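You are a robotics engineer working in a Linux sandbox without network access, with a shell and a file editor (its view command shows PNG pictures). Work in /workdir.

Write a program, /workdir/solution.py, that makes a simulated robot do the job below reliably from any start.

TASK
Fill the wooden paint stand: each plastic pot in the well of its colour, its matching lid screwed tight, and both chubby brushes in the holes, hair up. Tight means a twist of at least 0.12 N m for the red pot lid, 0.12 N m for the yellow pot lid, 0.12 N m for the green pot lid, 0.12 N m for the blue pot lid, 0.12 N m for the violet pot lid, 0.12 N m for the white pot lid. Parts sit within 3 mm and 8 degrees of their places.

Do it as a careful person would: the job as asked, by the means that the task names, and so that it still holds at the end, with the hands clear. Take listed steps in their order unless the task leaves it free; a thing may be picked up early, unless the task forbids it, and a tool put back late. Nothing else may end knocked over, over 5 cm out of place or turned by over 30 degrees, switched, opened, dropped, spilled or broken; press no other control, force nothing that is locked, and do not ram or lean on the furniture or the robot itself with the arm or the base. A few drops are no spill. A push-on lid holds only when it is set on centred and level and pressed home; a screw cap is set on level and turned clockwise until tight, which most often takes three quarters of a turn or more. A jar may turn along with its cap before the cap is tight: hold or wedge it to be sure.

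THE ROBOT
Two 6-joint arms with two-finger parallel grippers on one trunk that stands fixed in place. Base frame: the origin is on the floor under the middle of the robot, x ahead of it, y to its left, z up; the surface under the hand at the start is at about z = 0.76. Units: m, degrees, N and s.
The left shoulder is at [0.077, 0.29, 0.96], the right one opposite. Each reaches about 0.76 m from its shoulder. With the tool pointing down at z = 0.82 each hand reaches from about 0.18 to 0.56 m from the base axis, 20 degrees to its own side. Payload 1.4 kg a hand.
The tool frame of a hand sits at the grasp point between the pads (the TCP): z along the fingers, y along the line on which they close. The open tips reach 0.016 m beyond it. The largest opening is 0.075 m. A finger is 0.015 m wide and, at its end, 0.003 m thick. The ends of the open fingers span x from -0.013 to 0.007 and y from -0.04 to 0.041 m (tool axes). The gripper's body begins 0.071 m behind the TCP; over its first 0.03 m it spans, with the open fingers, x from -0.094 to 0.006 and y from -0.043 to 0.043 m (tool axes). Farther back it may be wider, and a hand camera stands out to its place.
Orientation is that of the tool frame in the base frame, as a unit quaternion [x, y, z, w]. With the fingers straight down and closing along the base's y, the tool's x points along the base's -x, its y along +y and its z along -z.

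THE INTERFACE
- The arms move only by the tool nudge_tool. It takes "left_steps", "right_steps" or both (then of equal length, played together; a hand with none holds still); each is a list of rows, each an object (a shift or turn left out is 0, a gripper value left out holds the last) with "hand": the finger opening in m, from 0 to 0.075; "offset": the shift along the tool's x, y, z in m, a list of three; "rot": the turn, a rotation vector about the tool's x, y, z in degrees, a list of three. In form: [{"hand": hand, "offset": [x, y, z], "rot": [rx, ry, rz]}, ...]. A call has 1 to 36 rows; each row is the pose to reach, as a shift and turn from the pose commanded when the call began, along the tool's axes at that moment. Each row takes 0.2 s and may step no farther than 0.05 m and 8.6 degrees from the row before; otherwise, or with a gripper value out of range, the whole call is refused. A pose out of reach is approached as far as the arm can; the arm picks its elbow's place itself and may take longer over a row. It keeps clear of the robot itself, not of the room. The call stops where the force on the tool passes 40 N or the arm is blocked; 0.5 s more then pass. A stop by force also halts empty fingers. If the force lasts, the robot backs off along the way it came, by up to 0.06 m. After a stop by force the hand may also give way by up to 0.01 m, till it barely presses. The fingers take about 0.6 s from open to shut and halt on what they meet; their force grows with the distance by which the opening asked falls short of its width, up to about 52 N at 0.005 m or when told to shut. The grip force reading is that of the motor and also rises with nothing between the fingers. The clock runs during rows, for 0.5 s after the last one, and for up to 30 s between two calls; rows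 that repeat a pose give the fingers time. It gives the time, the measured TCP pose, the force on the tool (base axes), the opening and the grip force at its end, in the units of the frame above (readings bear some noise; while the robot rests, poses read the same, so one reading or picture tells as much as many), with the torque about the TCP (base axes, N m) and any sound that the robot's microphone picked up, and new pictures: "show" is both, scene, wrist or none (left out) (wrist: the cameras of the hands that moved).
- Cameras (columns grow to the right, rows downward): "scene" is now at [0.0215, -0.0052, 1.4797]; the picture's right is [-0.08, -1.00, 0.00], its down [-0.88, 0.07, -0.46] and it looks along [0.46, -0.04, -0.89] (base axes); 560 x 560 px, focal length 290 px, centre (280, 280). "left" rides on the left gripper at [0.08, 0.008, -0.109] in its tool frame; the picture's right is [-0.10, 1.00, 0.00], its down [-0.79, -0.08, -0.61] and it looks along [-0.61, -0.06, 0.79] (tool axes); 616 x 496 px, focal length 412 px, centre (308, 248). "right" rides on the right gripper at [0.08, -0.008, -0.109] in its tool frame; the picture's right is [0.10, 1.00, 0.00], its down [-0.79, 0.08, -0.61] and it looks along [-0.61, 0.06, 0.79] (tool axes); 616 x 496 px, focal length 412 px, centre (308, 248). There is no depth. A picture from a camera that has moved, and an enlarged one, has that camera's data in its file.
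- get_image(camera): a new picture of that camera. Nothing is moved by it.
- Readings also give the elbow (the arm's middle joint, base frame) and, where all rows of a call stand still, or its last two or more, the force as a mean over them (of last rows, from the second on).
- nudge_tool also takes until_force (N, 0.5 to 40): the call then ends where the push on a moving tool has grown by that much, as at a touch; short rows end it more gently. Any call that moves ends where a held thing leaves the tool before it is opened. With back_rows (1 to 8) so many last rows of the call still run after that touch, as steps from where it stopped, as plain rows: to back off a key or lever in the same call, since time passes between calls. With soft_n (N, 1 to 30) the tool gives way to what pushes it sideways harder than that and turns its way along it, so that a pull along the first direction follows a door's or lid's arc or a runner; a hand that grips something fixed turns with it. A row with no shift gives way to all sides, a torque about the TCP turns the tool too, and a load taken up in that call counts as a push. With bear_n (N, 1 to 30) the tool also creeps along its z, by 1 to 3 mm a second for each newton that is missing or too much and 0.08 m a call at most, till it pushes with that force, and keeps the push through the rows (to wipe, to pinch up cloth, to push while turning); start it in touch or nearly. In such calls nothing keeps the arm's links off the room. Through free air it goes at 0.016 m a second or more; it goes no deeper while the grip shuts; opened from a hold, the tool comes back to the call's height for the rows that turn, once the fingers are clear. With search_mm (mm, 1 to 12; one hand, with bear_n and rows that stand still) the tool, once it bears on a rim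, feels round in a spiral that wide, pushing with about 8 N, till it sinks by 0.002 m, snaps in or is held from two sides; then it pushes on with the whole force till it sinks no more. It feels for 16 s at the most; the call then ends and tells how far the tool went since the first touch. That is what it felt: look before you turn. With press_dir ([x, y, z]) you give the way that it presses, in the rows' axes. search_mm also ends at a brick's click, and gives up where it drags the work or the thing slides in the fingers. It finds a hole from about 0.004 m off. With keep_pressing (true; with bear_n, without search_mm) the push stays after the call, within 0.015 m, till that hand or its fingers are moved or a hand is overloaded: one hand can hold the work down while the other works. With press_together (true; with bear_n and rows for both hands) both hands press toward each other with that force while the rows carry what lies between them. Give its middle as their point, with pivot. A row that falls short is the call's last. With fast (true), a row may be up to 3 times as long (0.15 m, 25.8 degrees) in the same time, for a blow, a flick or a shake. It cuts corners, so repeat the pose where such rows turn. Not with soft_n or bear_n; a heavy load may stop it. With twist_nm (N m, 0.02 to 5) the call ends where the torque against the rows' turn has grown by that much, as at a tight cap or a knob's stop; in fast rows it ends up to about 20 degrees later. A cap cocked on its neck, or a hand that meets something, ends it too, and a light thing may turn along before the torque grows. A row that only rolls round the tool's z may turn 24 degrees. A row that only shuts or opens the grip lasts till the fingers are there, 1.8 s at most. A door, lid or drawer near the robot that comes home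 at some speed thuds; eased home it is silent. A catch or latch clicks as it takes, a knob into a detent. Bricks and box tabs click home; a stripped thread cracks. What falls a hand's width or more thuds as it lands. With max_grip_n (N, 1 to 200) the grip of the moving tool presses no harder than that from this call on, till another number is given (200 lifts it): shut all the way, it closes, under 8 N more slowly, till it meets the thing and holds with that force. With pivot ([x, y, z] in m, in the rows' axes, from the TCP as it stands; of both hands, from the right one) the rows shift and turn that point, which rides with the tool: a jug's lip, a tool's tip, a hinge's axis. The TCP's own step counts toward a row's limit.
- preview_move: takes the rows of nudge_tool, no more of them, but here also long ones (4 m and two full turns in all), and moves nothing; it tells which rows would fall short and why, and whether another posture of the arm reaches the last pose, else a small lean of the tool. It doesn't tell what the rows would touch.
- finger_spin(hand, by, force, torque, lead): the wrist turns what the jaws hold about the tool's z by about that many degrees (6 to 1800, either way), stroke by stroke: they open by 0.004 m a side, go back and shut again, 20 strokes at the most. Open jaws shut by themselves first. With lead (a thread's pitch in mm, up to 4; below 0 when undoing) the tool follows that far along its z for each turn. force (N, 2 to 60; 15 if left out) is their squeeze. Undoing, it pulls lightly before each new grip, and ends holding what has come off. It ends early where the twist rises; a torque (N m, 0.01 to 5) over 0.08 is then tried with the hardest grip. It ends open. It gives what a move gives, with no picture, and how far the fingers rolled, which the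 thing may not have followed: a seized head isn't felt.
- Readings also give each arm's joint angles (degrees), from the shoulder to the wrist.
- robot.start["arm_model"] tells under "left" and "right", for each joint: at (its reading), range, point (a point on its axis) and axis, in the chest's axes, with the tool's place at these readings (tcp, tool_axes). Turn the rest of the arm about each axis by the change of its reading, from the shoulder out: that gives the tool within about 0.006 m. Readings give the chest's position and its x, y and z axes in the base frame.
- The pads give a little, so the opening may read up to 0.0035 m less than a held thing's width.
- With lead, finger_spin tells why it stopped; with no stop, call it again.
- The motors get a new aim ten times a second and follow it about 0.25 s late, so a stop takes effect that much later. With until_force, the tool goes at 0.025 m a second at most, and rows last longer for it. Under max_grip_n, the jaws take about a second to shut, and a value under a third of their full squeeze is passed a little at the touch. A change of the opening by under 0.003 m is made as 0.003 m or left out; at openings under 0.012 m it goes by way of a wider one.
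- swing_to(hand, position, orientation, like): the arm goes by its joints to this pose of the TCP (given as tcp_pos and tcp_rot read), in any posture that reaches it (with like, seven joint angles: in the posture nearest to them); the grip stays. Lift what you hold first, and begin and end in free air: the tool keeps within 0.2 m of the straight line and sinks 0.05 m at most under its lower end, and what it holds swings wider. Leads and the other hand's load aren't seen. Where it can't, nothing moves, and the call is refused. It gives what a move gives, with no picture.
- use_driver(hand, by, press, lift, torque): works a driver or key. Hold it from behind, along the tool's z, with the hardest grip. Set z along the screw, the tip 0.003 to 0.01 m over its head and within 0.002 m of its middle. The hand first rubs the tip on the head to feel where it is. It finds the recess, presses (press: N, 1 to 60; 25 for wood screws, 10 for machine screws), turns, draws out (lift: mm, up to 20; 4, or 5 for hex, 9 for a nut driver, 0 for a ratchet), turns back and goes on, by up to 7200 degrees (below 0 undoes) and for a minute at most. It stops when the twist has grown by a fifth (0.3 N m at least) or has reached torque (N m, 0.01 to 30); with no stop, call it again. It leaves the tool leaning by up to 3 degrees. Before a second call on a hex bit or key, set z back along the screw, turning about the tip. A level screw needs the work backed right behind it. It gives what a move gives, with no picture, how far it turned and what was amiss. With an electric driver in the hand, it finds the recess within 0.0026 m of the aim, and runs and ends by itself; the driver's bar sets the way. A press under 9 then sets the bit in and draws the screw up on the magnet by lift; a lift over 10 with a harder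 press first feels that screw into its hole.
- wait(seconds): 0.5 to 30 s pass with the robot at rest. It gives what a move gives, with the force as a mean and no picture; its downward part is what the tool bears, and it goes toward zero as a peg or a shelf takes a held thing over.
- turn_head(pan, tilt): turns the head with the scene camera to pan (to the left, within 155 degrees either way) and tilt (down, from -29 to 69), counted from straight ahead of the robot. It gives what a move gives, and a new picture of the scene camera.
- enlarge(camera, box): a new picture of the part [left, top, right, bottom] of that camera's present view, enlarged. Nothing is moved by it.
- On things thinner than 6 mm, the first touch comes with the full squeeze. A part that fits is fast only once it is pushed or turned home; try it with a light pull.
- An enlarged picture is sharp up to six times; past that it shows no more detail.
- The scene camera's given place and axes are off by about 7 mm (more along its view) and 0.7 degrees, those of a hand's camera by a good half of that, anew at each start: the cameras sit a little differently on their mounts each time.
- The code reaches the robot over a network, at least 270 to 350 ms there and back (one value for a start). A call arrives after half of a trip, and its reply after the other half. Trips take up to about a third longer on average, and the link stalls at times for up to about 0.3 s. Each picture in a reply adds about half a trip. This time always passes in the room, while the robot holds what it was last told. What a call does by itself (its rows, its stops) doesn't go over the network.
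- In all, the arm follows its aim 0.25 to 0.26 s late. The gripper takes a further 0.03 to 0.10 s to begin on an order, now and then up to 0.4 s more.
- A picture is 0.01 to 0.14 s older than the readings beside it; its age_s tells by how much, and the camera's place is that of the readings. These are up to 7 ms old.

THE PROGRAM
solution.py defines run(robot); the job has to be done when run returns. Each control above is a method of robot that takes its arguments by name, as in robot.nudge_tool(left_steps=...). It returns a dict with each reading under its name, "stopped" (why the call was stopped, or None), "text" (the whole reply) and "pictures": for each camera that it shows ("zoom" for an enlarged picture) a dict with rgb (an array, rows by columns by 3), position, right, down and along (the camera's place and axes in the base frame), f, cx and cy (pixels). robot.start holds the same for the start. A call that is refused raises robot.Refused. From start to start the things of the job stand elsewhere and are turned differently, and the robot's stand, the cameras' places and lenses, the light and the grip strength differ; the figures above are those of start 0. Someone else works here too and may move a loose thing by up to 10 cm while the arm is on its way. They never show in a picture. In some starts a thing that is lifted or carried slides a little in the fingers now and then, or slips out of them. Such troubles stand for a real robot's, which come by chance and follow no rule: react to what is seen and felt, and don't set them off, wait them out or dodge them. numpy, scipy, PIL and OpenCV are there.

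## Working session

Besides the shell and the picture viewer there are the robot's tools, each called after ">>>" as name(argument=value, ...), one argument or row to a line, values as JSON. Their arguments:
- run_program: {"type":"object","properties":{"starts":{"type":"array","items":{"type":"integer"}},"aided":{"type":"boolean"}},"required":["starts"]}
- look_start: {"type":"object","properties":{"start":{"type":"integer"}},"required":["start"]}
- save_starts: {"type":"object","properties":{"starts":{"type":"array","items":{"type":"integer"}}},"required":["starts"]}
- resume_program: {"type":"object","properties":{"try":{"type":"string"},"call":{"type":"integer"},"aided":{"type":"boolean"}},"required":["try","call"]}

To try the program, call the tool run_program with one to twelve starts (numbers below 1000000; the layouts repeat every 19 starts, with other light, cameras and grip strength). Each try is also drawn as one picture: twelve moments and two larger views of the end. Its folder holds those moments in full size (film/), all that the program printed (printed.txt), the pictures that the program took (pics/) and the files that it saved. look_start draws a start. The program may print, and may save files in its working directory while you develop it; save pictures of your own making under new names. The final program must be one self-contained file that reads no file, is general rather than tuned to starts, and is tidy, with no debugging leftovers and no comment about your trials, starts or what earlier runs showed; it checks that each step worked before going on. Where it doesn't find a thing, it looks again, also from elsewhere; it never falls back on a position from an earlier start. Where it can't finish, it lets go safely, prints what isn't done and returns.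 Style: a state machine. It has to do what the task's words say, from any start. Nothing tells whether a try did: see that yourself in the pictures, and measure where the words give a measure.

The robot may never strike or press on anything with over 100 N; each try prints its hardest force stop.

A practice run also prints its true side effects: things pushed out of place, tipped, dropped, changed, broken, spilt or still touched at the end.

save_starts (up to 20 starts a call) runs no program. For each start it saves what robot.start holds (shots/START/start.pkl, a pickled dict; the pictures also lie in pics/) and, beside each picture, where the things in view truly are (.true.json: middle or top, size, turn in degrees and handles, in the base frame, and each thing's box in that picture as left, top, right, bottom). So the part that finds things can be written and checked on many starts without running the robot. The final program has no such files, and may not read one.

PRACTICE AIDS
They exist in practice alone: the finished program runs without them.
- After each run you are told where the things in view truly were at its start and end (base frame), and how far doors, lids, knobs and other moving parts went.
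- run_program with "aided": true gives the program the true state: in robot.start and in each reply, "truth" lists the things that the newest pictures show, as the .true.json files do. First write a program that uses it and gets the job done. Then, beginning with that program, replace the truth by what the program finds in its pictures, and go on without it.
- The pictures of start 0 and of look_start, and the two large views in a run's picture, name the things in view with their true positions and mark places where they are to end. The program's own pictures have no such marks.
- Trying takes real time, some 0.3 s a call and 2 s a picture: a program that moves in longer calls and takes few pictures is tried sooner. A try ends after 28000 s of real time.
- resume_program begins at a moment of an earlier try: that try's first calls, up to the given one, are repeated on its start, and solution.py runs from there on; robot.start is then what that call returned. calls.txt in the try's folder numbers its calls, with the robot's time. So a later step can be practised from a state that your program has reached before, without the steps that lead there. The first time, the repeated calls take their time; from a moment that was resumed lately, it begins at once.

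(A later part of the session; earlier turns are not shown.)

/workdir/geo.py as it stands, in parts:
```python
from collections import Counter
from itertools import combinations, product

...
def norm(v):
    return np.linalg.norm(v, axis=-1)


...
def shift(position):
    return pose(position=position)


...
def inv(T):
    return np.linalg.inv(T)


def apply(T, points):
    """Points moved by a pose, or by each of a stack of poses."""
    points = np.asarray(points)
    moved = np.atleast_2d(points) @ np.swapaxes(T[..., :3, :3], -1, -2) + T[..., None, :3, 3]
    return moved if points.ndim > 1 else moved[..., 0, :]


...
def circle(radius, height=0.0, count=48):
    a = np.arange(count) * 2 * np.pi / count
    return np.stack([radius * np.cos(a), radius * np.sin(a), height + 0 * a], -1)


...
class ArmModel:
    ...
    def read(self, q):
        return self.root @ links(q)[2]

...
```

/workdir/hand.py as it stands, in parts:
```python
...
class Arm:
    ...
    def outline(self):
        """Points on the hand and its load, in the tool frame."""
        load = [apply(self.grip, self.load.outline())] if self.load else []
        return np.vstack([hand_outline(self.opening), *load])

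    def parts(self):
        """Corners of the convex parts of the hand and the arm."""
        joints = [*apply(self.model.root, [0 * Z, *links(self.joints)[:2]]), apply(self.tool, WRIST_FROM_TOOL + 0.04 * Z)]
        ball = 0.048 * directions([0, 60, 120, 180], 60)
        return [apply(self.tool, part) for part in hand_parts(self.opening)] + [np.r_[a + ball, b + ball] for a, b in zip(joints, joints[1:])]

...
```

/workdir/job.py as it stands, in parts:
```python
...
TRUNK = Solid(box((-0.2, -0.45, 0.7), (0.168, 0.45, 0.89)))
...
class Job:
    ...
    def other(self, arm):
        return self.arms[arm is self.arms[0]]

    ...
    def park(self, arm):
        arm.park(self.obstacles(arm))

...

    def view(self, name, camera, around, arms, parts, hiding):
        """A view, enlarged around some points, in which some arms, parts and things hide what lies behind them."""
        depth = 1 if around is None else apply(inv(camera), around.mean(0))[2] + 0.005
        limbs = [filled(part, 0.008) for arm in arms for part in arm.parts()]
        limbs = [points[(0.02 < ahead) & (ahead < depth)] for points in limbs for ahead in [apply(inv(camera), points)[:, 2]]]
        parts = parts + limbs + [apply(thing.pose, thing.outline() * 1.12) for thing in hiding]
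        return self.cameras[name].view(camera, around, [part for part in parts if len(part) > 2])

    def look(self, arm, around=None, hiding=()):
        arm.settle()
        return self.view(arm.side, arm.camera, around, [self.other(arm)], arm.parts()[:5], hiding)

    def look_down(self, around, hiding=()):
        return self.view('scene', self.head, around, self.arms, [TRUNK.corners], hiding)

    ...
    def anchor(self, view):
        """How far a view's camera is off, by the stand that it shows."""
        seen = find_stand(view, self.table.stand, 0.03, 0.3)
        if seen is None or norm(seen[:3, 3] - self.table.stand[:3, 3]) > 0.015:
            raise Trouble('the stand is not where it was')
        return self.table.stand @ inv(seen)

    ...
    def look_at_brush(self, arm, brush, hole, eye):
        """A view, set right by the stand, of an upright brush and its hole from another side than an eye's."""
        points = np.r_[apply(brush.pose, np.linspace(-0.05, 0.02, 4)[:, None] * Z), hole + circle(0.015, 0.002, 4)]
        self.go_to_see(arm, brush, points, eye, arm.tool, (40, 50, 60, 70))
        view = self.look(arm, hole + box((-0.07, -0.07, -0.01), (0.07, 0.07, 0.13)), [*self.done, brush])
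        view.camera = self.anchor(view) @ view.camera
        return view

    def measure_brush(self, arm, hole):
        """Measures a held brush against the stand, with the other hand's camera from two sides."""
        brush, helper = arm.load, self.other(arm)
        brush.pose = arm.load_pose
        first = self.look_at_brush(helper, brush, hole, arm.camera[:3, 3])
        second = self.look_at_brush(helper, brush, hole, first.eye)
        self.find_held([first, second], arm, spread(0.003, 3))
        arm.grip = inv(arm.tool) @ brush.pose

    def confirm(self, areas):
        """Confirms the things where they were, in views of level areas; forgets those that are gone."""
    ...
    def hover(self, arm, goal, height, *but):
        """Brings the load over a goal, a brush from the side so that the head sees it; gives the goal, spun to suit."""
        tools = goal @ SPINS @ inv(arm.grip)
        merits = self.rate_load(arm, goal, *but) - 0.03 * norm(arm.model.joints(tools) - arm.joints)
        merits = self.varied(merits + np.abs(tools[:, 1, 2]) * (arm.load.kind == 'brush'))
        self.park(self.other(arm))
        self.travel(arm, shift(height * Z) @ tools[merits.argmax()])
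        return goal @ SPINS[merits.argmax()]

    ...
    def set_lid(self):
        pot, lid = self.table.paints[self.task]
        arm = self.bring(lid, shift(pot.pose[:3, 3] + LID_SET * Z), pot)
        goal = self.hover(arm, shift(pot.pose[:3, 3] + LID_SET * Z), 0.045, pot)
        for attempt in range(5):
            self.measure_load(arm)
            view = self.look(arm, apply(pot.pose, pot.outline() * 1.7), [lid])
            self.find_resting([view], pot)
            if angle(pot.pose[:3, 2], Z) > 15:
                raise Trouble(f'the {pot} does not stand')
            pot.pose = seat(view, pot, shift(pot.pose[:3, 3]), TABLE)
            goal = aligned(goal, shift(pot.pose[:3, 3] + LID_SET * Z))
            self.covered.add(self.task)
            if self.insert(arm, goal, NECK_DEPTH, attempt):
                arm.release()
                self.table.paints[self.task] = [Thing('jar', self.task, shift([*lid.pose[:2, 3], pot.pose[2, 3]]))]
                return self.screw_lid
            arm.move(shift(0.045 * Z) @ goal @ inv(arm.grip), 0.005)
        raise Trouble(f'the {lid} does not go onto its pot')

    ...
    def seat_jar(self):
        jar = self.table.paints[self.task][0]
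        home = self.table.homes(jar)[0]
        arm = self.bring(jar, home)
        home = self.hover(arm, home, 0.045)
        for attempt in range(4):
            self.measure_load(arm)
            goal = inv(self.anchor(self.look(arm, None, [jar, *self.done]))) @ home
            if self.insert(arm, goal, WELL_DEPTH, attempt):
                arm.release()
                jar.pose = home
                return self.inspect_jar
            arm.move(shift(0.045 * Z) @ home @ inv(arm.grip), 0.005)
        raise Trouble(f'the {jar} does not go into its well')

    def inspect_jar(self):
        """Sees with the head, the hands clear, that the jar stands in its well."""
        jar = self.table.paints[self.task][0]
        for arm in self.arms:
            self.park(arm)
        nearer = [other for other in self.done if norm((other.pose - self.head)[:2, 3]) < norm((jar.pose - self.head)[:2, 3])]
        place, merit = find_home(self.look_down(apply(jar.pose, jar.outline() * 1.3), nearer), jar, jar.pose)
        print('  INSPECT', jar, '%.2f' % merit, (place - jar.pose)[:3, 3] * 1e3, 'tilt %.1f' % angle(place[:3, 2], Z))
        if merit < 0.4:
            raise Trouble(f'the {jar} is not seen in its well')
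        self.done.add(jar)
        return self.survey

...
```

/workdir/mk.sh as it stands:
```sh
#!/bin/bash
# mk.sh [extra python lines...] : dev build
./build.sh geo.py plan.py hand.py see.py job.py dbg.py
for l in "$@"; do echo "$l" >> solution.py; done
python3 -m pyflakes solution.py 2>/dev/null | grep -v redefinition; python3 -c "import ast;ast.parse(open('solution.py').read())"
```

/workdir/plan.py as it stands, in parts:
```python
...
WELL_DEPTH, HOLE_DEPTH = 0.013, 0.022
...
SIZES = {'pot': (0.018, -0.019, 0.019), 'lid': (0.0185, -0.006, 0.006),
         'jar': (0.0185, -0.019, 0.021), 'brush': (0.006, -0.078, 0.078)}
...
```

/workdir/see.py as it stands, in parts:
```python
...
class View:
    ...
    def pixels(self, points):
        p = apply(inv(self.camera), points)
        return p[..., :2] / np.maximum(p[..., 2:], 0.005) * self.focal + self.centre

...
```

```bash
cd /workdir && cat see.py
```

```text
from hand import *

# ---------------------------------------------------------------- pictures

HUES = {'red': (358, 13, 24), 'green': (136, 30, 46), 'blue': (223, 10, 17), 'violet': (265, 15, 25)}


class View:
    """A picture with its camera's true pose."""

    def __init__(self, picture, camera, in_front=()):
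        self.rgb = picture['rgb'].astype(np.float32) / 255
        self.camera, self.focal = camera, picture['f']
        self.centre = np.array([picture['cx'], picture['cy']]) - 0.5
        self.hsv = cv2.split(cv2.cvtColor(cv2.GaussianBlur(self.rgb, (0, 0), 0.8), cv2.COLOR_RGB2HSV))
        self.maps = {}
        self.open = np.zeros(self.rgb.shape[:2], np.float32)
        self.open[2:-2, 2:-2] = 1
        for corners in in_front:
            cv2.fillConvexPoly(self.open, cv2.convexHull(self.pixels(corners).round().astype(np.int32)), 0)

    @property
    def eye(self):
        return self.camera[:3, 3]

    def pixels(self, points):
        p = apply(inv(self.camera), points)
        return p[..., :2] / np.maximum(p[..., 2:], 0.005) * self.focal + self.centre

    def rays(self, pixels):
        flat = (pixels - self.centre) / self.focal
        return np.concatenate([flat, np.ones_like(flat[..., :1])], -1) @ self.camera[:3, :3].T

    def scale(self, point):
        """Pixels to a metre at a point."""
        return self.focal / max(apply(inv(self.camera), point)[2], 0.02)

    def at_height(self, points, height):
        """The points, moved along their lines of sight to a height."""
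        return self.eye + (points - self.eye) * ((height - self.eye[2]) / (points[..., 2] - self.eye[2]))[..., None]

    def sample(self, image, pixels):
        pixels = pixels.astype(np.float32)
        return cv2.remap(image, pixels[..., 0], pixels[..., 1], cv2.INTER_LINEAR)

    def like(self, paint):
        """For each pixel, 0 to 1: how much it looks like a paint, or like two joined by |, mostly the first."""
        if paint not in self.maps:
            hue, saturation, value = self.hsv

            def near(middle, inner, outer):
                return ramp(np.abs((hue - middle + 180) % 360 - 180), outer, inner)

            if '|' in paint:
                mostly, partly = paint.split('|')
                found = np.maximum(self.like(mostly), 0.8 * self.like(partly))
            elif paint == 'white':
                found = ramp(saturation - 0.15 * near(196, 14, 24), 0.32, 0.17) * ramp(value, 0.18, 0.3)
            elif paint == 'metal':
                found = ramp(saturation, 0.34, 0.22) * ramp(value, 0.1, 0.18)
            elif paint == 'yellow':
                found = near(51, 11, 17) * ramp(saturation, 0.55, 0.68) * ramp(value, 0.15, 0.25)
            elif paint == 'wood':
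                found = near(35, 12, 20) * ramp(saturation, 0.18, 0.26) * ramp(saturation, 0.72, 0.62) * ramp(value, 0.1, 0.2)
            elif paint == 'table':
                found = near(196, 8, 14) * ramp(saturation, 0.5, 0.7)
            else:
                found = near(*HUES[paint]) * ramp(saturation, 0.25, 0.42) * ramp(value, 0.04, 0.09)
            self.maps[paint] = found.astype(np.float32)
        return self.maps[paint]


class Camera:
    def __init__(self, robot, name):
        self.robot, self.name, self.first = robot, name, robot.start['pictures'][name]

    def shows(self, place, in_front, points):
        """For each point, 0 to 1: whether a picture from a pose would show it."""
        view = View(self.first, place, in_front)
        return view.sample(view.open, view.pixels(points).reshape(-1, points.shape[-2], 2)).reshape(points.shape[:-1])

    def view(self, place, around=None, in_front=()):
        """A new picture from this true pose, enlarged around some points if any are given."""
        if around is None:
            return View(self.robot.get_image(camera=self.name)['pictures'][self.name], place, in_front)
        pixels, size = View(self.first, place).pixels(around), np.array(self.first['rgb'].shape[1::-1])
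        half = np.clip(np.ptp(pixels, axis=0) / size, 0.15, 1).max() * size / 2
        middle = np.clip((pixels.min(0) + pixels.max(0)) / 2, half, size - half)
        frame = np.r_[middle - half, middle + half].round().astype(int).tolist()
        return View(self.robot.enlarge(camera=self.name, box=frame)['pictures']['zoom'], place, in_front)


def contrast(a, b, clear=0.06):
    """0 to 1: how clearly two colours differ."""
    step = norm(a - b) / (norm(a + b) / 2 + 0.2)
    return step**2 / (step**2 + clear**2)


# ---------------------------------------------------------------- what things look like


class StandLooks:
    """The top of the stand: coloured rings and dark holes in wood. Face 0 is the background."""

    SPAN = 0.3
    MIDDLES = np.array([(*place, 0) for place in (*WELLS.values(), *HOLES)])
    RADII = np.array([0.025] * len(WELLS) + [0.00675] * len(HOLES))
    FACES = np.r_[2 + np.arange(len(WELLS)), 0, 0]
    paints = [None, 'wood', *WELLS]

    def faces_met(self, eye, rays):
        gaps = norm((eye - rays * eye[2] / rays[..., 2:])[..., None, :] - self.MIDDLES) - self.RADII
        return np.where(gaps.min(-1) < 0, self.FACES[gaps.argmin(-1)], 1)

    def contour(self, eye):
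        rims = [circle(radius) + middle for radius, middle in zip(self.RADII, self.MIDDLES)]
        return np.vstack(rims), np.tile(np.cross(Z, circle(1)), (len(rims), 1))


class RoundLooks:
    """Stacked cylinders as (low, high, radius in mm, paint), each with a side and an end face. Face 0 is the background."""

    SPAN = 0.018

    def __init__(self, parts):
        self.low, self.high, self.radius = np.array([part[:3] for part in parts]).T / 1000
        self.paints = [None, *(part[3] for part in parts for _ in range(2))]

    def cast(self, eye, rays):
        """How far along each ray the thing is met, and the face there."""
        o, d = eye[..., None, :], rays[..., None, :]
        a, b = (d[..., :2] ** 2).sum(-1) + 1e-15, (o[..., :2] * d[..., :2]).sum(-1)
        square = b * b - a * ((o[..., :2] ** 2).sum(-1) - self.radius**2)
        root = np.sqrt(np.maximum(square, 0))
        to_low, to_high = ((z - o[..., 2]) / (d[..., 2] + 1e-15) for z in (self.low, self.high))
        side, end = (-b - root) / a, np.minimum(to_low, to_high)
        met = np.maximum(side, end)
        met = np.where((square > 0) & (met < np.minimum((root - b) / a, np.maximum(to_low, to_high))), met, np.inf)
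        part, met = met.argmin(-1), met.min(-1)
        at_end = np.take_along_axis(end > side, part[..., None], -1)[..., 0]
        return met, np.where(np.isfinite(met), 1 + 2 * part + at_end, 0)

    def faces_met(self, eye, rays):
        return self.cast(eye, rays)[1]

    def contour(self, eye):
        """Points and directions of the rims and flanks that can be seen."""
        points, directions = [], []
        for low, high, radius in zip(self.low, self.high, self.radius):
            for z in sorted({round(low, 4), round(high, 4)}):
                points.append(circle(radius, z, int(radius / 0.0003)))
                directions.append(unit(np.cross(Z, points[-1])))
            for sign in (1, -1):
                a = np.arctan2(eye[1], eye[0]) + sign * np.arccos(radius / max(radius, norm(eye[:2])))
                points.append(radius * np.array([np.cos(a), np.sin(a), 0]) + np.arange(low + 0.0008, high, 0.0015)[:, None] * Z)
                directions.append(0 * points[-1] + Z)
        points, directions = np.vstack(points), np.vstack(directions)
        seen = self.cast(eye, points - eye)[0] > 1 - 0.0006 / norm(eye)
        return points[seen], directions[seen]


def looks_of(thing):
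    colour = thing.colour
    label = [] if colour == 'white' else [(-14.3, 4.6, 17.91, f'{colour}|white')]
    body = [(-19, -17.3, 16.4, 'white'), (-17.3, 6.8, 17.9, 'white'), *label]
    return RoundLooks({
        'pot': body + [(6.8, 17.3, 15.9, 'white'), (17.29, 17.31, 14.3, colour)],
        'jar': body + [(6.8, 9.2, 15.9, 'white'), (9.2, 20.7, 18.15, colour)],
        'lid': [(-6, 5.6, 18.1, colour)],
        'brush': [(-78, -76.5, 5, 'wood'), (-76.5, 28, 5.9, 'wood'), (28, 53.5, 5.5, 'metal'), (53.5, 68, 5.2, 'wood')],
    }[thing.kind])


# ---------------------------------------------------------------- fitting looks to pictures


def spread(shifts, degrees):
    return np.r_[np.broadcast_to(shifts, 3), np.radians(np.broadcast_to(degrees, 3))]


def find_edges(view, looks, place, reach, grain):
    """Contour points, the edges found across them, their normals, merits and weights; the reach counts in grains."""
    eye = apply(inv(place), view.eye)
    points, directions = looks.contour(eye)
    pixels = view.pixels(apply(place, points))
    normals = unit(view.pixels(apply(place, points + 1e-4 * directions)) - pixels)[:, ::-1] * [1, -1]

    def across(image, offsets):
        return view.sample(image, pixels[:, None] + grain * normals[:, None] * offsets[..., None])

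    before, after = (looks.faces_met(eye, view.rays(pixels + k * grain * normals) @ place[:3, :3]) for k in (-1.5, 1.5))
    keep = (before != after) & (across(view.open, np.array([-4, 0, 4])).min(1) > 0.9)
    points, pixels, normals, before, after = (a[keep] for a in (points, pixels, normals, before, after))
    if not keep.any():
        return points, pixels, normals, np.zeros(0), np.zeros(0)
    steps, each = np.arange(-reach - 2, reach + 2.5), np.arange(len(points))
    likes = np.array([across(view.like(paint or looks.paints[1]), steps) for paint in looks.paints])
    first, second = likes[before, each], likes[after, each]
    first, second = (np.where(face[:, None] > 0, 0.2 + 0.8 * own, 1 - 0.6 * other)
                     for face, own, other in ((before, first, second), (after, second, first)))
    colours = across(view.rgb, steps)
    merit = first[:, :-4] * second[:, 4:] * contrast(colours[:, 3:-1], colours[:, 1:-3])
    weight = np.array([0.3 if looks.paints[a] == looks.paints[b] else 1 for a, b in zip(before, after)])
    best = (merit * (1 - 0.4 * (steps[2:-2] / (reach + 1)) ** 2)).argmax(1)
    offset, fine = steps[2:-2][best], np.arange(-2, 2.1, 0.5)
    for _ in range(2):
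        slope = (np.diff(across(view.rgb, offset[:, None] + fine), axis=1) ** 2).sum(2) + 1e-9
        offset = offset + slope @ (fine[1:] - 0.25) / slope.sum(1)
    return points, pixels + grain * normals * offset[:, None], normals, merit[each, best], weight


def fit(views, looks, guess, leeway, axes=np.eye(3), reach=0.003):
    """Moves a pose onto the edges in some views, with a leeway along and about the given axes.

    Each view may show the thing a little larger or smaller, and those after the first also a little shifted.
    Gives the pose, the share of the contour that lies on edges and the number of points that do.
    """
    centre, frame = guess[:3, 3], pose(axes, guess[:3, 3])
    scales = [view.scale(centre) for view in views]
    grains = [max(1, 0.00022 * scale) for scale in scales]
    sights = [along(centre - view.eye, centre)[:3, :3] for view in views]
    for i, view in enumerate(views):
        leeway = np.r_[leeway, [0.001 if i else 1e-6] * 2, norm(centre - view.eye) * (0.6 / scales[i] + 0.00005) / looks.SPAN]
    x, nudges = np.zeros(len(leeway)), 1e-6 * np.eye(len(leeway) + 1, len(leeway), -1)

    def placed(x):
        return frame @ twist(x) @ inv(frame) @ guess

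    def shown(x, i):
        return shift(x[..., 6 + 3 * i:9 + 3 * i] @ sights[i].T) @ placed(x)

    for steps in np.geomspace(np.clip(reach * scales[0] / grains[0], 3, 18), 2, 5).round():
        found = [find_edges(view, looks, shown(x, i), steps, grains[i]) for i, view in enumerate(views)]
        merits, shares = (np.concatenate([edges[k] for edges in found]) for k in (3, 4))
        for _ in range(3):
            misses = np.hstack([((views[i].pixels(apply(shown(x + nudges, i), points)) - edges) * normals).sum(-1) / grains[i]
                                for i, (points, edges, normals, *_) in enumerate(found)])
            slopes = (misses[1:] - misses[0]) * 1e6
            weights = shares * merits / (1 + (misses[0] / (steps / 3)) ** 2) / (steps / 2) ** 2
            x = x - np.linalg.solve(slopes * weights @ slopes.T + np.diag(leeway**-2.0), slopes @ (weights * misses[0]) + x / leeway**2)
    support = shares * ramp(merits, 0.05, 0.3) * ramp(np.abs(misses[0]), 2.2, 0.8)
    owner = np.concatenate([np.full(len(edges[0]), i) for i, edges in enumerate(found)])
    return placed(x), np.mean([support[owner == i].sum() / max(shares[owner == i].sum(), 24) for i in range(len(views))]), support.sum()


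def match_round(view, looks, centre, axes, span):
    """For each axis: the best pose within a span across the line of sight, and how well its paints agree."""
    cell, half = 0.0016, 20
    count = int(span / cell)
    steps = np.arange(-half - count, half + count + 1) * cell
    grid = apply(along(centre - view.eye, centre), np.stack(np.meshgrid(steps, steps, [0]), -1)[:, :, 0])
    middle, inner = slice(count, len(steps) - count), slice(half, len(steps) - half)
    places = along(axes, centre)
    met = looks.faces_met(apply(inv(places), view.eye)[:, None, None], (grid[middle, middle] - view.eye) @ places[:, None, :3, :3])
    pixels = view.pixels(grid)
    seen = view.sample(view.open, pixels)

    def total(regions, image):
        windows = sliding_window_view(image, met.shape[1:]).reshape(-1, met[0].size)
        return regions.reshape(len(axes), -1).astype(np.float32) @ windows.T

    paints = sorted(set(looks.paints[1:]))
    likes = [view.sample(view.like(paint), pixels) * seen for paint in paints]
    regions = [np.array([own == paint for own in looks.paints])[met] for paint in paints]
    areas = np.array([total(region, seen) for region in regions]) + 1e-3
    shares = np.array([total(region, like) for region, like in zip(regions, likes)]) / areas
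    around = maximum_filter(met > 0, (1, 5, 5)) & (met == 0)
    spill = total(around, np.max([like * (0.4 if paint == 'white' and len(paints) > 1 else 1)
                                  for paint, like in zip(paints, likes) if '|' not in paint], 0)) / (total(around, seen) + 1e-3)
    shown = areas.sum(0) / (met > 0).sum((1, 2))[:, None]
    colours = view.sample(view.rgb, pixels)
    steps = np.maximum(*(contrast(np.roll(colours, 1, k), np.roll(colours, -1, k), 0.1) for k in (0, 1)))
    border = maximum_filter(met > 0, (1, 3, 3)) & maximum_filter(met == 0, (1, 3, 3))
    edges = total(border, steps * seen) / (total(border, seen) + 1e-3)
    painted = (shares * areas**0.7).sum(0) / (areas**0.7).sum(0) - 0.4 * spill
    merits = painted * (0.3 + 0.7 * ramp(edges, 0.1, 0.8)) * ramp(shown, 0.2, 0.6)
    return along(axes, grid[inner, inner].reshape(-1, 3)[merits.argmax(1)]), merits.max(1)


def match_brush(view, places):
    """For each pose: how well a wooden handle with a metal ferrule stands out there."""
    spine = apply(places, np.r_[-0.075, np.linspace(-0.072, 0.024, 13), np.linspace(0.032, 0.05, 4)][:, None] * Z)
    side = unit(np.cross(places[:, None, :3, 2], spine - view.eye))
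    side[:, 0] = places[:, :3, 2]

    def at(image, offset):
        return view.sample(image, view.pixels(spine + offset * side))

    flanks = [contrast(at(view.rgb, 0.003 * sign), at(view.rgb, 0.008 * sign)) for sign in (1, -1)]
    flanks[0][:, 0] = 1
    seen = at(view.open, 0)
    handle, ferrule = (((at(view.like(paint), 0) * np.minimum(*flanks) - 0.3) * seen)[:, part].sum(1) / np.maximum(seen[:, part].sum(1), least)
                       for paint, part, least in (('wood', slice(14), 5), ('metal', slice(14, 18), 2)))
    return np.sqrt(np.maximum((handle + 0.3) * (ferrule + 0.3), 0))


def agreement(view, thing, places):
    """For each pose: how well the thing's paints agree with a view."""
    if thing.kind == 'brush':
        return match_brush(view, places)
    return np.hstack([match_round(view, looks_of(thing), place[:3, 3], place[None, :3, 2], 0.002)[1] for place in places])


def best_fit(views, thing, places, merits, odds, leeway, axes=np.eye(3), count=4):
    """Fits the most promising of some poses; gives the best pose and its merit.

    A pose ranks higher the more of the pictures it explains and the better its odds are.
    """
    radius, low, high = SIZES[thing.kind]

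    def rank(places, merits, views):
        slants = np.radians([angle(places[..., :3, 2], view.eye - places[..., :3, 3]) for view in views])
        return (merits + odds(places) - 0.2) * (np.pi * radius * np.abs(np.cos(slants)) + 2 * (high - low) * np.sin(slants)).mean(0) ** 0.5

    found, ranks = [], rank(places, merits, views[:1])
    while len(found) < count and ranks.max() > 0:
        guess = places[ranks.argmax()]
        ranks[(angle(places[:, :3, 2], guess[:3, 2]) < 12) & (norm(places[:, :3, 3] - guess[:3, 3]) < 0.005)] = 0
        if len(views) > 1:
            depths = np.linspace(-0.015, 0.015, 11)
            deeper = shift(depths[:, None] * unit(guess[:3, 3] - views[0].eye)) @ guess
            guess = deeper[(agreement(views[1], thing, deeper) - 5 * np.abs(depths)).argmax()]
        place, support, _ = fit(views, looks_of(thing), guess, leeway, axes)
        found.append((place, (support + np.mean([agreement(view, thing, place[None]) for view in views])) / 2))
    return max(found, key=lambda entry: rank(*entry, views), default=(None, 0))


# ---------------------------------------------------------------- finding things


def spot_stand(view, near, span, yaws):
    """The stand's rough pose, by its rings, within a span of a pose."""
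    cell = 0.003
    steps = np.arange(-span - 0.12, span + 0.12, cell)
    grid = np.stack(np.meshgrid(steps, steps, [0], indexing='ij'), -1)[:, :, 0]
    pixels = view.pixels(apply(near, grid))
    radii = norm(np.stack(np.mgrid[-11:12, -11:12], -1)) * cell
    ring, around = ((np.abs(radii - r) < 0.0035).astype(np.float32) for r in (0.0215, 0.03))
    rings = [cv2.filter2D(view.sample(view.like(colour), pixels), -1, ring / ring.sum() - around / around.sum()) for colour in WELLS]
    votes = np.array([sum(np.roll(found, -np.round(middle[:2] / cell).astype(int), (0, 1))
                          for found, middle in zip(rings, apply(spin(float(yaw)), StandLooks.MIDDLES))) for yaw in yaws])
    k, i, j = np.unravel_index(votes.argmax(), votes.shape)
    return near @ shift(grid[i, j]) @ spin(float(yaws[k]))


def find_stand(view, near, span, tilt=0.7):
    """The stand's pose as a view shows it: close to a pose or else within a span of it; None if it is not seen."""
    for wide in (False, True):
        place = spot_stand(view, near, span, range(-24, 25, 4)) if wide else near
        for reach in (0.004, 0.002):
            place, support, count = fit([view], StandLooks(), place, spread(0.01, [tilt, tilt, 2 * tilt]), reach=reach)
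        if support > 0.6 and count > 40:
            return place


def seeds(view, thing, low, high):
    """Where the thing may be in a level rectangle: the middles of patches of its colour, or of its ferrule."""
    paint, width, count = ('metal', 0.012, 20) if thing.kind == 'brush' else (thing.colour, 0.03, 5)
    cell = 0.002
    grid = np.stack(np.meshgrid(np.arange(low[0], high[0], cell), np.arange(low[1], high[1], cell), [0.785]), -1)[:, :, 0]
    pixels = view.pixels(grid)
    found = view.sample(view.like(paint) * view.open, pixels)
    strength = np.subtract(*(cv2.GaussianBlur(found, (0, 0), k * width / cell) for k in (0.3, 0.9)))
    peaks = (strength == maximum_filter(strength, int(1.2 * width / cell))) & (strength > 0.08)
    return grid[peaks][np.argsort(-strength[peaks])[:count]]


def resting(view, thing, places, floor):
    """Poses, moved along the line of sight till the thing rests on a floor."""
    depth = places[..., 2, 3] - apply(places, thing.outline())[..., 2].min(-1)
    return pose(places[..., :3, :3], view.at_height(places[..., :3, 3], floor + depth))


def askew(places):
    """Degrees from standing or lying."""
    return np.abs((angle(places[..., :3, 2], Z) + 45) % 90 - 45)


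def floor_under(view, thing, place, stand):
    """The height of what a thing rests on: the stand, a wooden board, rests on that or, also if it leans, the table."""
    if (np.abs(apply(inv(stand), place[:3, 3])[:2]) < STAND_HALF).all():
        return STAND_TOP
    pixels = view.pixels(circle(0.03, BOARD) + place[:3, 3] * [1, 1, 0])
    wood, table = (view.sample(view.like(paint), pixels[None]).sum() for paint in ('wood', 'table'))
    if wood < max(table, 8) or askew(place) > 9:
        return TABLE
    return ON_RESTS - thing.radius if thing.kind == 'brush' else BOARD


def find_on(views, thing, points, floor, known=None):
    """The pose and merit of a thing that rests on a floor near some points of the first view, or as it is known to."""
    view = views[0]
    if thing.kind == 'brush':
        nudges = shift(np.array([(0, y, z - FERRULE) for y in (-0.002, 0, 0.002) for z in (-0.004, 0, 0.004)]))
        lying = spin(np.arange(0, 360, 2.0)[:, None]) @ spin(90.0, Y) @ nudges
        places = (shift(view.at_height(np.array(points), floor + thing.radius))[:, None, None] @ lying).reshape(-1, 4, 4)
        merits, turns = match_brush(view, places), [1.5, 1.5, 10]
    else:
        axes = directions([0, 14, 27], 14) if thing.kind == 'lid' else directions([0, 20, 90, 160, 180], 15)
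        places, merits = match_round(view, looks_of(thing), view.at_height(points[0], floor + SIZES[thing.kind][2]), axes, 0.02)
        places, turns = resting(view, thing, places, floor), 9

    def odds(places):
        changed = 0 if known is None else ramp(angle(places[..., :3, 2], known[:3, 2]), 10, 40) + ramp(norm((places - known)[..., :3, 3]), 0.004, 0.016)
        return -0.05 * ramp(askew(places), 5, 12) - 0.1 * (places[..., 2, 2] < -0.5) - 0.05 * changed

    if known is not None:
        places, merits = np.r_[[known], places], np.r_[2, merits]
    return best_fit(views, thing, places, merits, odds, spread([0.005, 0.005, 0.002 * len(views) ** 2], turns), count=5)


def seat(view, thing, place, floor):
    """A pose from a single view, made to rest on a floor, and upright if it nearly is."""
    flat = angle(place[:3, 2], Z) < 7
    place = resting(view, thing, along(Z, place[:3, 3]) if flat else place, floor)
    return fit([view], looks_of(thing), place, spread([0.02, 0.02, 0.0015], 0.1 if flat else [2, 2, 5]), reach=0.0015)[0]


def find_at(view, thing, seed, stand, known=None):
    """The pose and merit of a thing that rests near a point of a view from above."""
    place, merit = find_on([view], thing, [seed], floor_under(view, thing, shift(seed), stand), known)
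    if place is None:
        return None, 0
    floor = floor_under(view, thing, place, stand)
    return seat(view, thing, place, floor), merit * ramp(abs(Thing(thing.kind, None, place).bottom() - floor), 0.03, 0.012)


def find_again(views, thing):
    """The pose and merit of a thing that should rest about where it was."""
    points = [thing.mark]
    if thing.kind == 'brush':
        points += list(seeds(views[0], thing, thing.mark - 0.035, thing.mark + 0.035)[:4])
    return find_on(views, thing, points, thing.bottom(), thing.pose)


def find_near(views, thing, guess, leeway, hand):
    """The pose and merit of a thing that is held close to a pose; it may have turned between the pads of a hand."""
    axes, pads = hand[:3, :3], hand @ shift(0.01 * Z)
    if thing.kind == 'brush':
        slides = np.array([a * axes[:, 1] + b * np.cross(axes[:, 1], guess[:3, 2]) + c * guess[:3, 2] for a, b, c in product(
            np.linspace(-1, 1, 5) * leeway[1], np.linspace(-0.005, 0.005, 5), np.linspace(-0.016, 0.016, 9))])
        places = (shift(slides)[:, None] @ pads @ spin(np.arange(-24, 25, 1.5), Y) @ inv(pads) @ guess).reshape(-1, 4, 4)
        merits = np.mean([match_brush(view, places) for view in views], 0)
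    else:
        turned = pads @ spin(np.arange(-24, 25, 3.0), Y) @ inv(pads) @ guess
        places, merits = match_round(views[0], looks_of(thing), guess[:3, 3], turned[:, :3, 2], 0.01)

    def odds(places):
        return -0.005 * angle(places[..., :3, 2], guess[:3, 2]) - 4 * norm(places[..., :3, 3] - guess[:3, 3])

    return best_fit(views, thing, np.r_[[guess], places], np.r_[2, merits], odds, leeway, axes, count=3)


def find_home(view, thing, home):
    """The pose and merit of a thing that should stand in its place in the stand, where it can only lean."""
    foot = home @ shift((SIZES[thing.kind][1] + 0.01) * Z)
    places = shift(foot[:3, 3]) @ along(directions([0, 2, 4], 2), np.zeros(3)) @ inv(foot) @ home
    place = places[agreement(view, thing, places).argmax()]
    place, support, _ = fit([view], looks_of(thing), place, spread([0.002, 0.002, 0.001], 3), reach=0.002)
    return place, (support + agreement(view, thing, place[None])[0]) / 2
```

```bash
cd /workdir && python3 - <<'EOF'
import re
s=open('see.py').read()
s=s.replace('''        self.open[2:-2, 2:-2] = 1
        for corners in in_front:
            cv2.fillConvexPoly(self.open, cv2.convexHull(self.pixels(corners).round().astype(np.int32)), 0)

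''','''        self.open[2:-2, 2:-2] = 1
        self.hide(in_front)

    def hide(self, parts):
        for corners in parts:
            cv2.fillConvexPoly(self.open, cv2.convexHull(self.pixels(corners).round().astype(np.int32)), 0)

    def behind(self, things):
        """A copy without what some things hide."""
        view = copy(self)
        view.open = self.open.copy()
        view.hide(apply(thing.pose, thing.outline() * 1.12) for thing in things)
        return view

    def of(self, thing, others):
        """A copy without what is hidden by those of the others that are nearer than a thing."""
        return self.behind(other for other in others if norm((other.pose - self.camera)[:2, 3]) < norm((thing.pose - self.camera)[:2, 3]))

''')
s=s.replace('''    foot = home @ shift((SIZES[thing.kind][1] + 0.01) * Z)
''','''    foot = home @ shift((SIZES[thing.kind][1] + 0.01) * Z)
    if thing.kind == 'brush':
        view.hide([apply(foot, np.r_[circle(0.008, -0.012), circle(0.008, HOLE_DEPTH - 0.01)])])
''')
open('see.py','w').write(s)
s=open('geo.py').read()
s=s.replace('from itertools import','from copy import copy\nfrom itertools import')
open('geo.py','w').write(s)
s=open('job.py').read()
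def rep(a,b):
    global s
    assert s.count(a)==1,(s.count(a),a)
    s=s.replace(a,b)
rep('''arms, parts, hiding):
        """A view, enlarged around some points, in which some arms, parts and things hide what lies behind them."""''','''arms, parts):
        """A view, enlarged around some points, in which some arms and parts hide what lies behind them."""''')
rep('''        parts = parts + limbs + [apply(thing.pose, thing.outline() * 1.12) for thing in hiding]
        return self.cameras[name].view(camera, around, [part for part in parts if len(part) > 2])''','''        return self.cameras[name].view(camera, around, [part for part in parts + limbs if len(part) > 2])''')
rep('around=None, hiding=()):','around=None):')
rep('arm.parts()[:5], hiding)','arm.parts()[:5])')
rep('def look_down(self, around, hiding=()):','def look_down(self, around):')
rep('[TRUNK.corners], hiding)','[TRUNK.corners])')
rep('''0.13)), [*self.done, brush])
        view.camera = self.anchor(view) @ view.camera
        return view''','''0.13)))
        view.camera = self.anchor(view.behind([*self.done, brush])) @ view.camera
        return view.of(brush, self.done)''')
rep('''        arm.grip = inv(arm.tool) @ brush.pose
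''','''        arm.grip = inv(arm.tool) @ brush.pose
        self.park(helper)
''')
rep('pot.outline() * 1.7), [lid])','pot.outline() * 1.7)).behind([lid])')
rep('self.look(arm, None, [jar, *self.done])','self.look(arm).behind([jar, *self.done])')
rep('''        nearer = [other for other in self.done if norm((other.pose - self.head)[:2, 3]) < norm((jar.pose - self.head)[:2, 3])]
''','')
rep('jar.outline() * 1.3), nearer), jar','jar.outline() * 1.3)).of(jar, self.done), jar')
rep('a brush from the side so that the head sees it; gives','a brush from the side; gives')
open('job.py','w').write(s)
EOF
grep -n "def wring" -A32 job.py; ./mk.sh "STOP=lambda J,n:sum(J.troubles.values())>7"
```

```text
419:    def wring(self, arm, helper):
420-        """Turns a lid through one stroke while the helper holds the pot and feels the twist; tells if it came tight."""
421-        helper.settle()
422-        axis, start, idle = arm.load_pose, arm.aim, helper.torque
423-        turned, twists = 0, [0]
424-        while turned < AIR_TURN:
425-            turned += 3 if twists[-1] < SLIP_TWIST else 1.5
426-            arm.go([axis @ spin(-turned) @ inv(axis) @ start])
427-            helper.check_grip(helper.load)
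428-            twists.append(abs(helper.torque - idle))
429-            if twists[-1] > STOP_TWIST or min(twists[-10:]) > SLIP_TWIST:
430-                print('  twists', turned, ' '.join('%d' % (100 * t) for t in twists))
431-                return True
432-        print('  twists', turned, ' '.join('%d' % (100 * t) for t in twists))
433-        arm.set_opening(helper.load.opening)
434-        arm.go(axis @ spin(np.arange(-turned, 10, STROKE_STEP)) @ inv(axis) @ start)
435-        arm.glide(axis @ inv(arm.grip))
436-        arm.set_opening(0)
437-        arm.check_grip(helper.load)
438-        return False
439-
440-    # ------------------------------------------------------------ states: each gives the next one
441-
442-    def set_up(self):
443-        """Finds the stand, whose place sets the frame of all later measures."""
444-        for arm in self.arms:
445-            self.park(arm)
446-        pan, tilt = [(0, 60), (15, 52), (-15, 66)][self.troubles[None] % 3]
447-        head = camera_pose(self.robot.turn_head(pan=pan, tilt=tilt)['pictures']['scene'])
448-        middle = shift([0.48, 0, STAND_TOP])
449-        view = self.cameras['scene'].view(head, apply(middle, box((-0.23, -0.25, 0), (0.23, 0.25, 0))))
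450-        seen = find_stand(view, spot_stand(view, middle, 0.3, range(-30, 31, 6)), 0.03)
451-        if seen is None:
```

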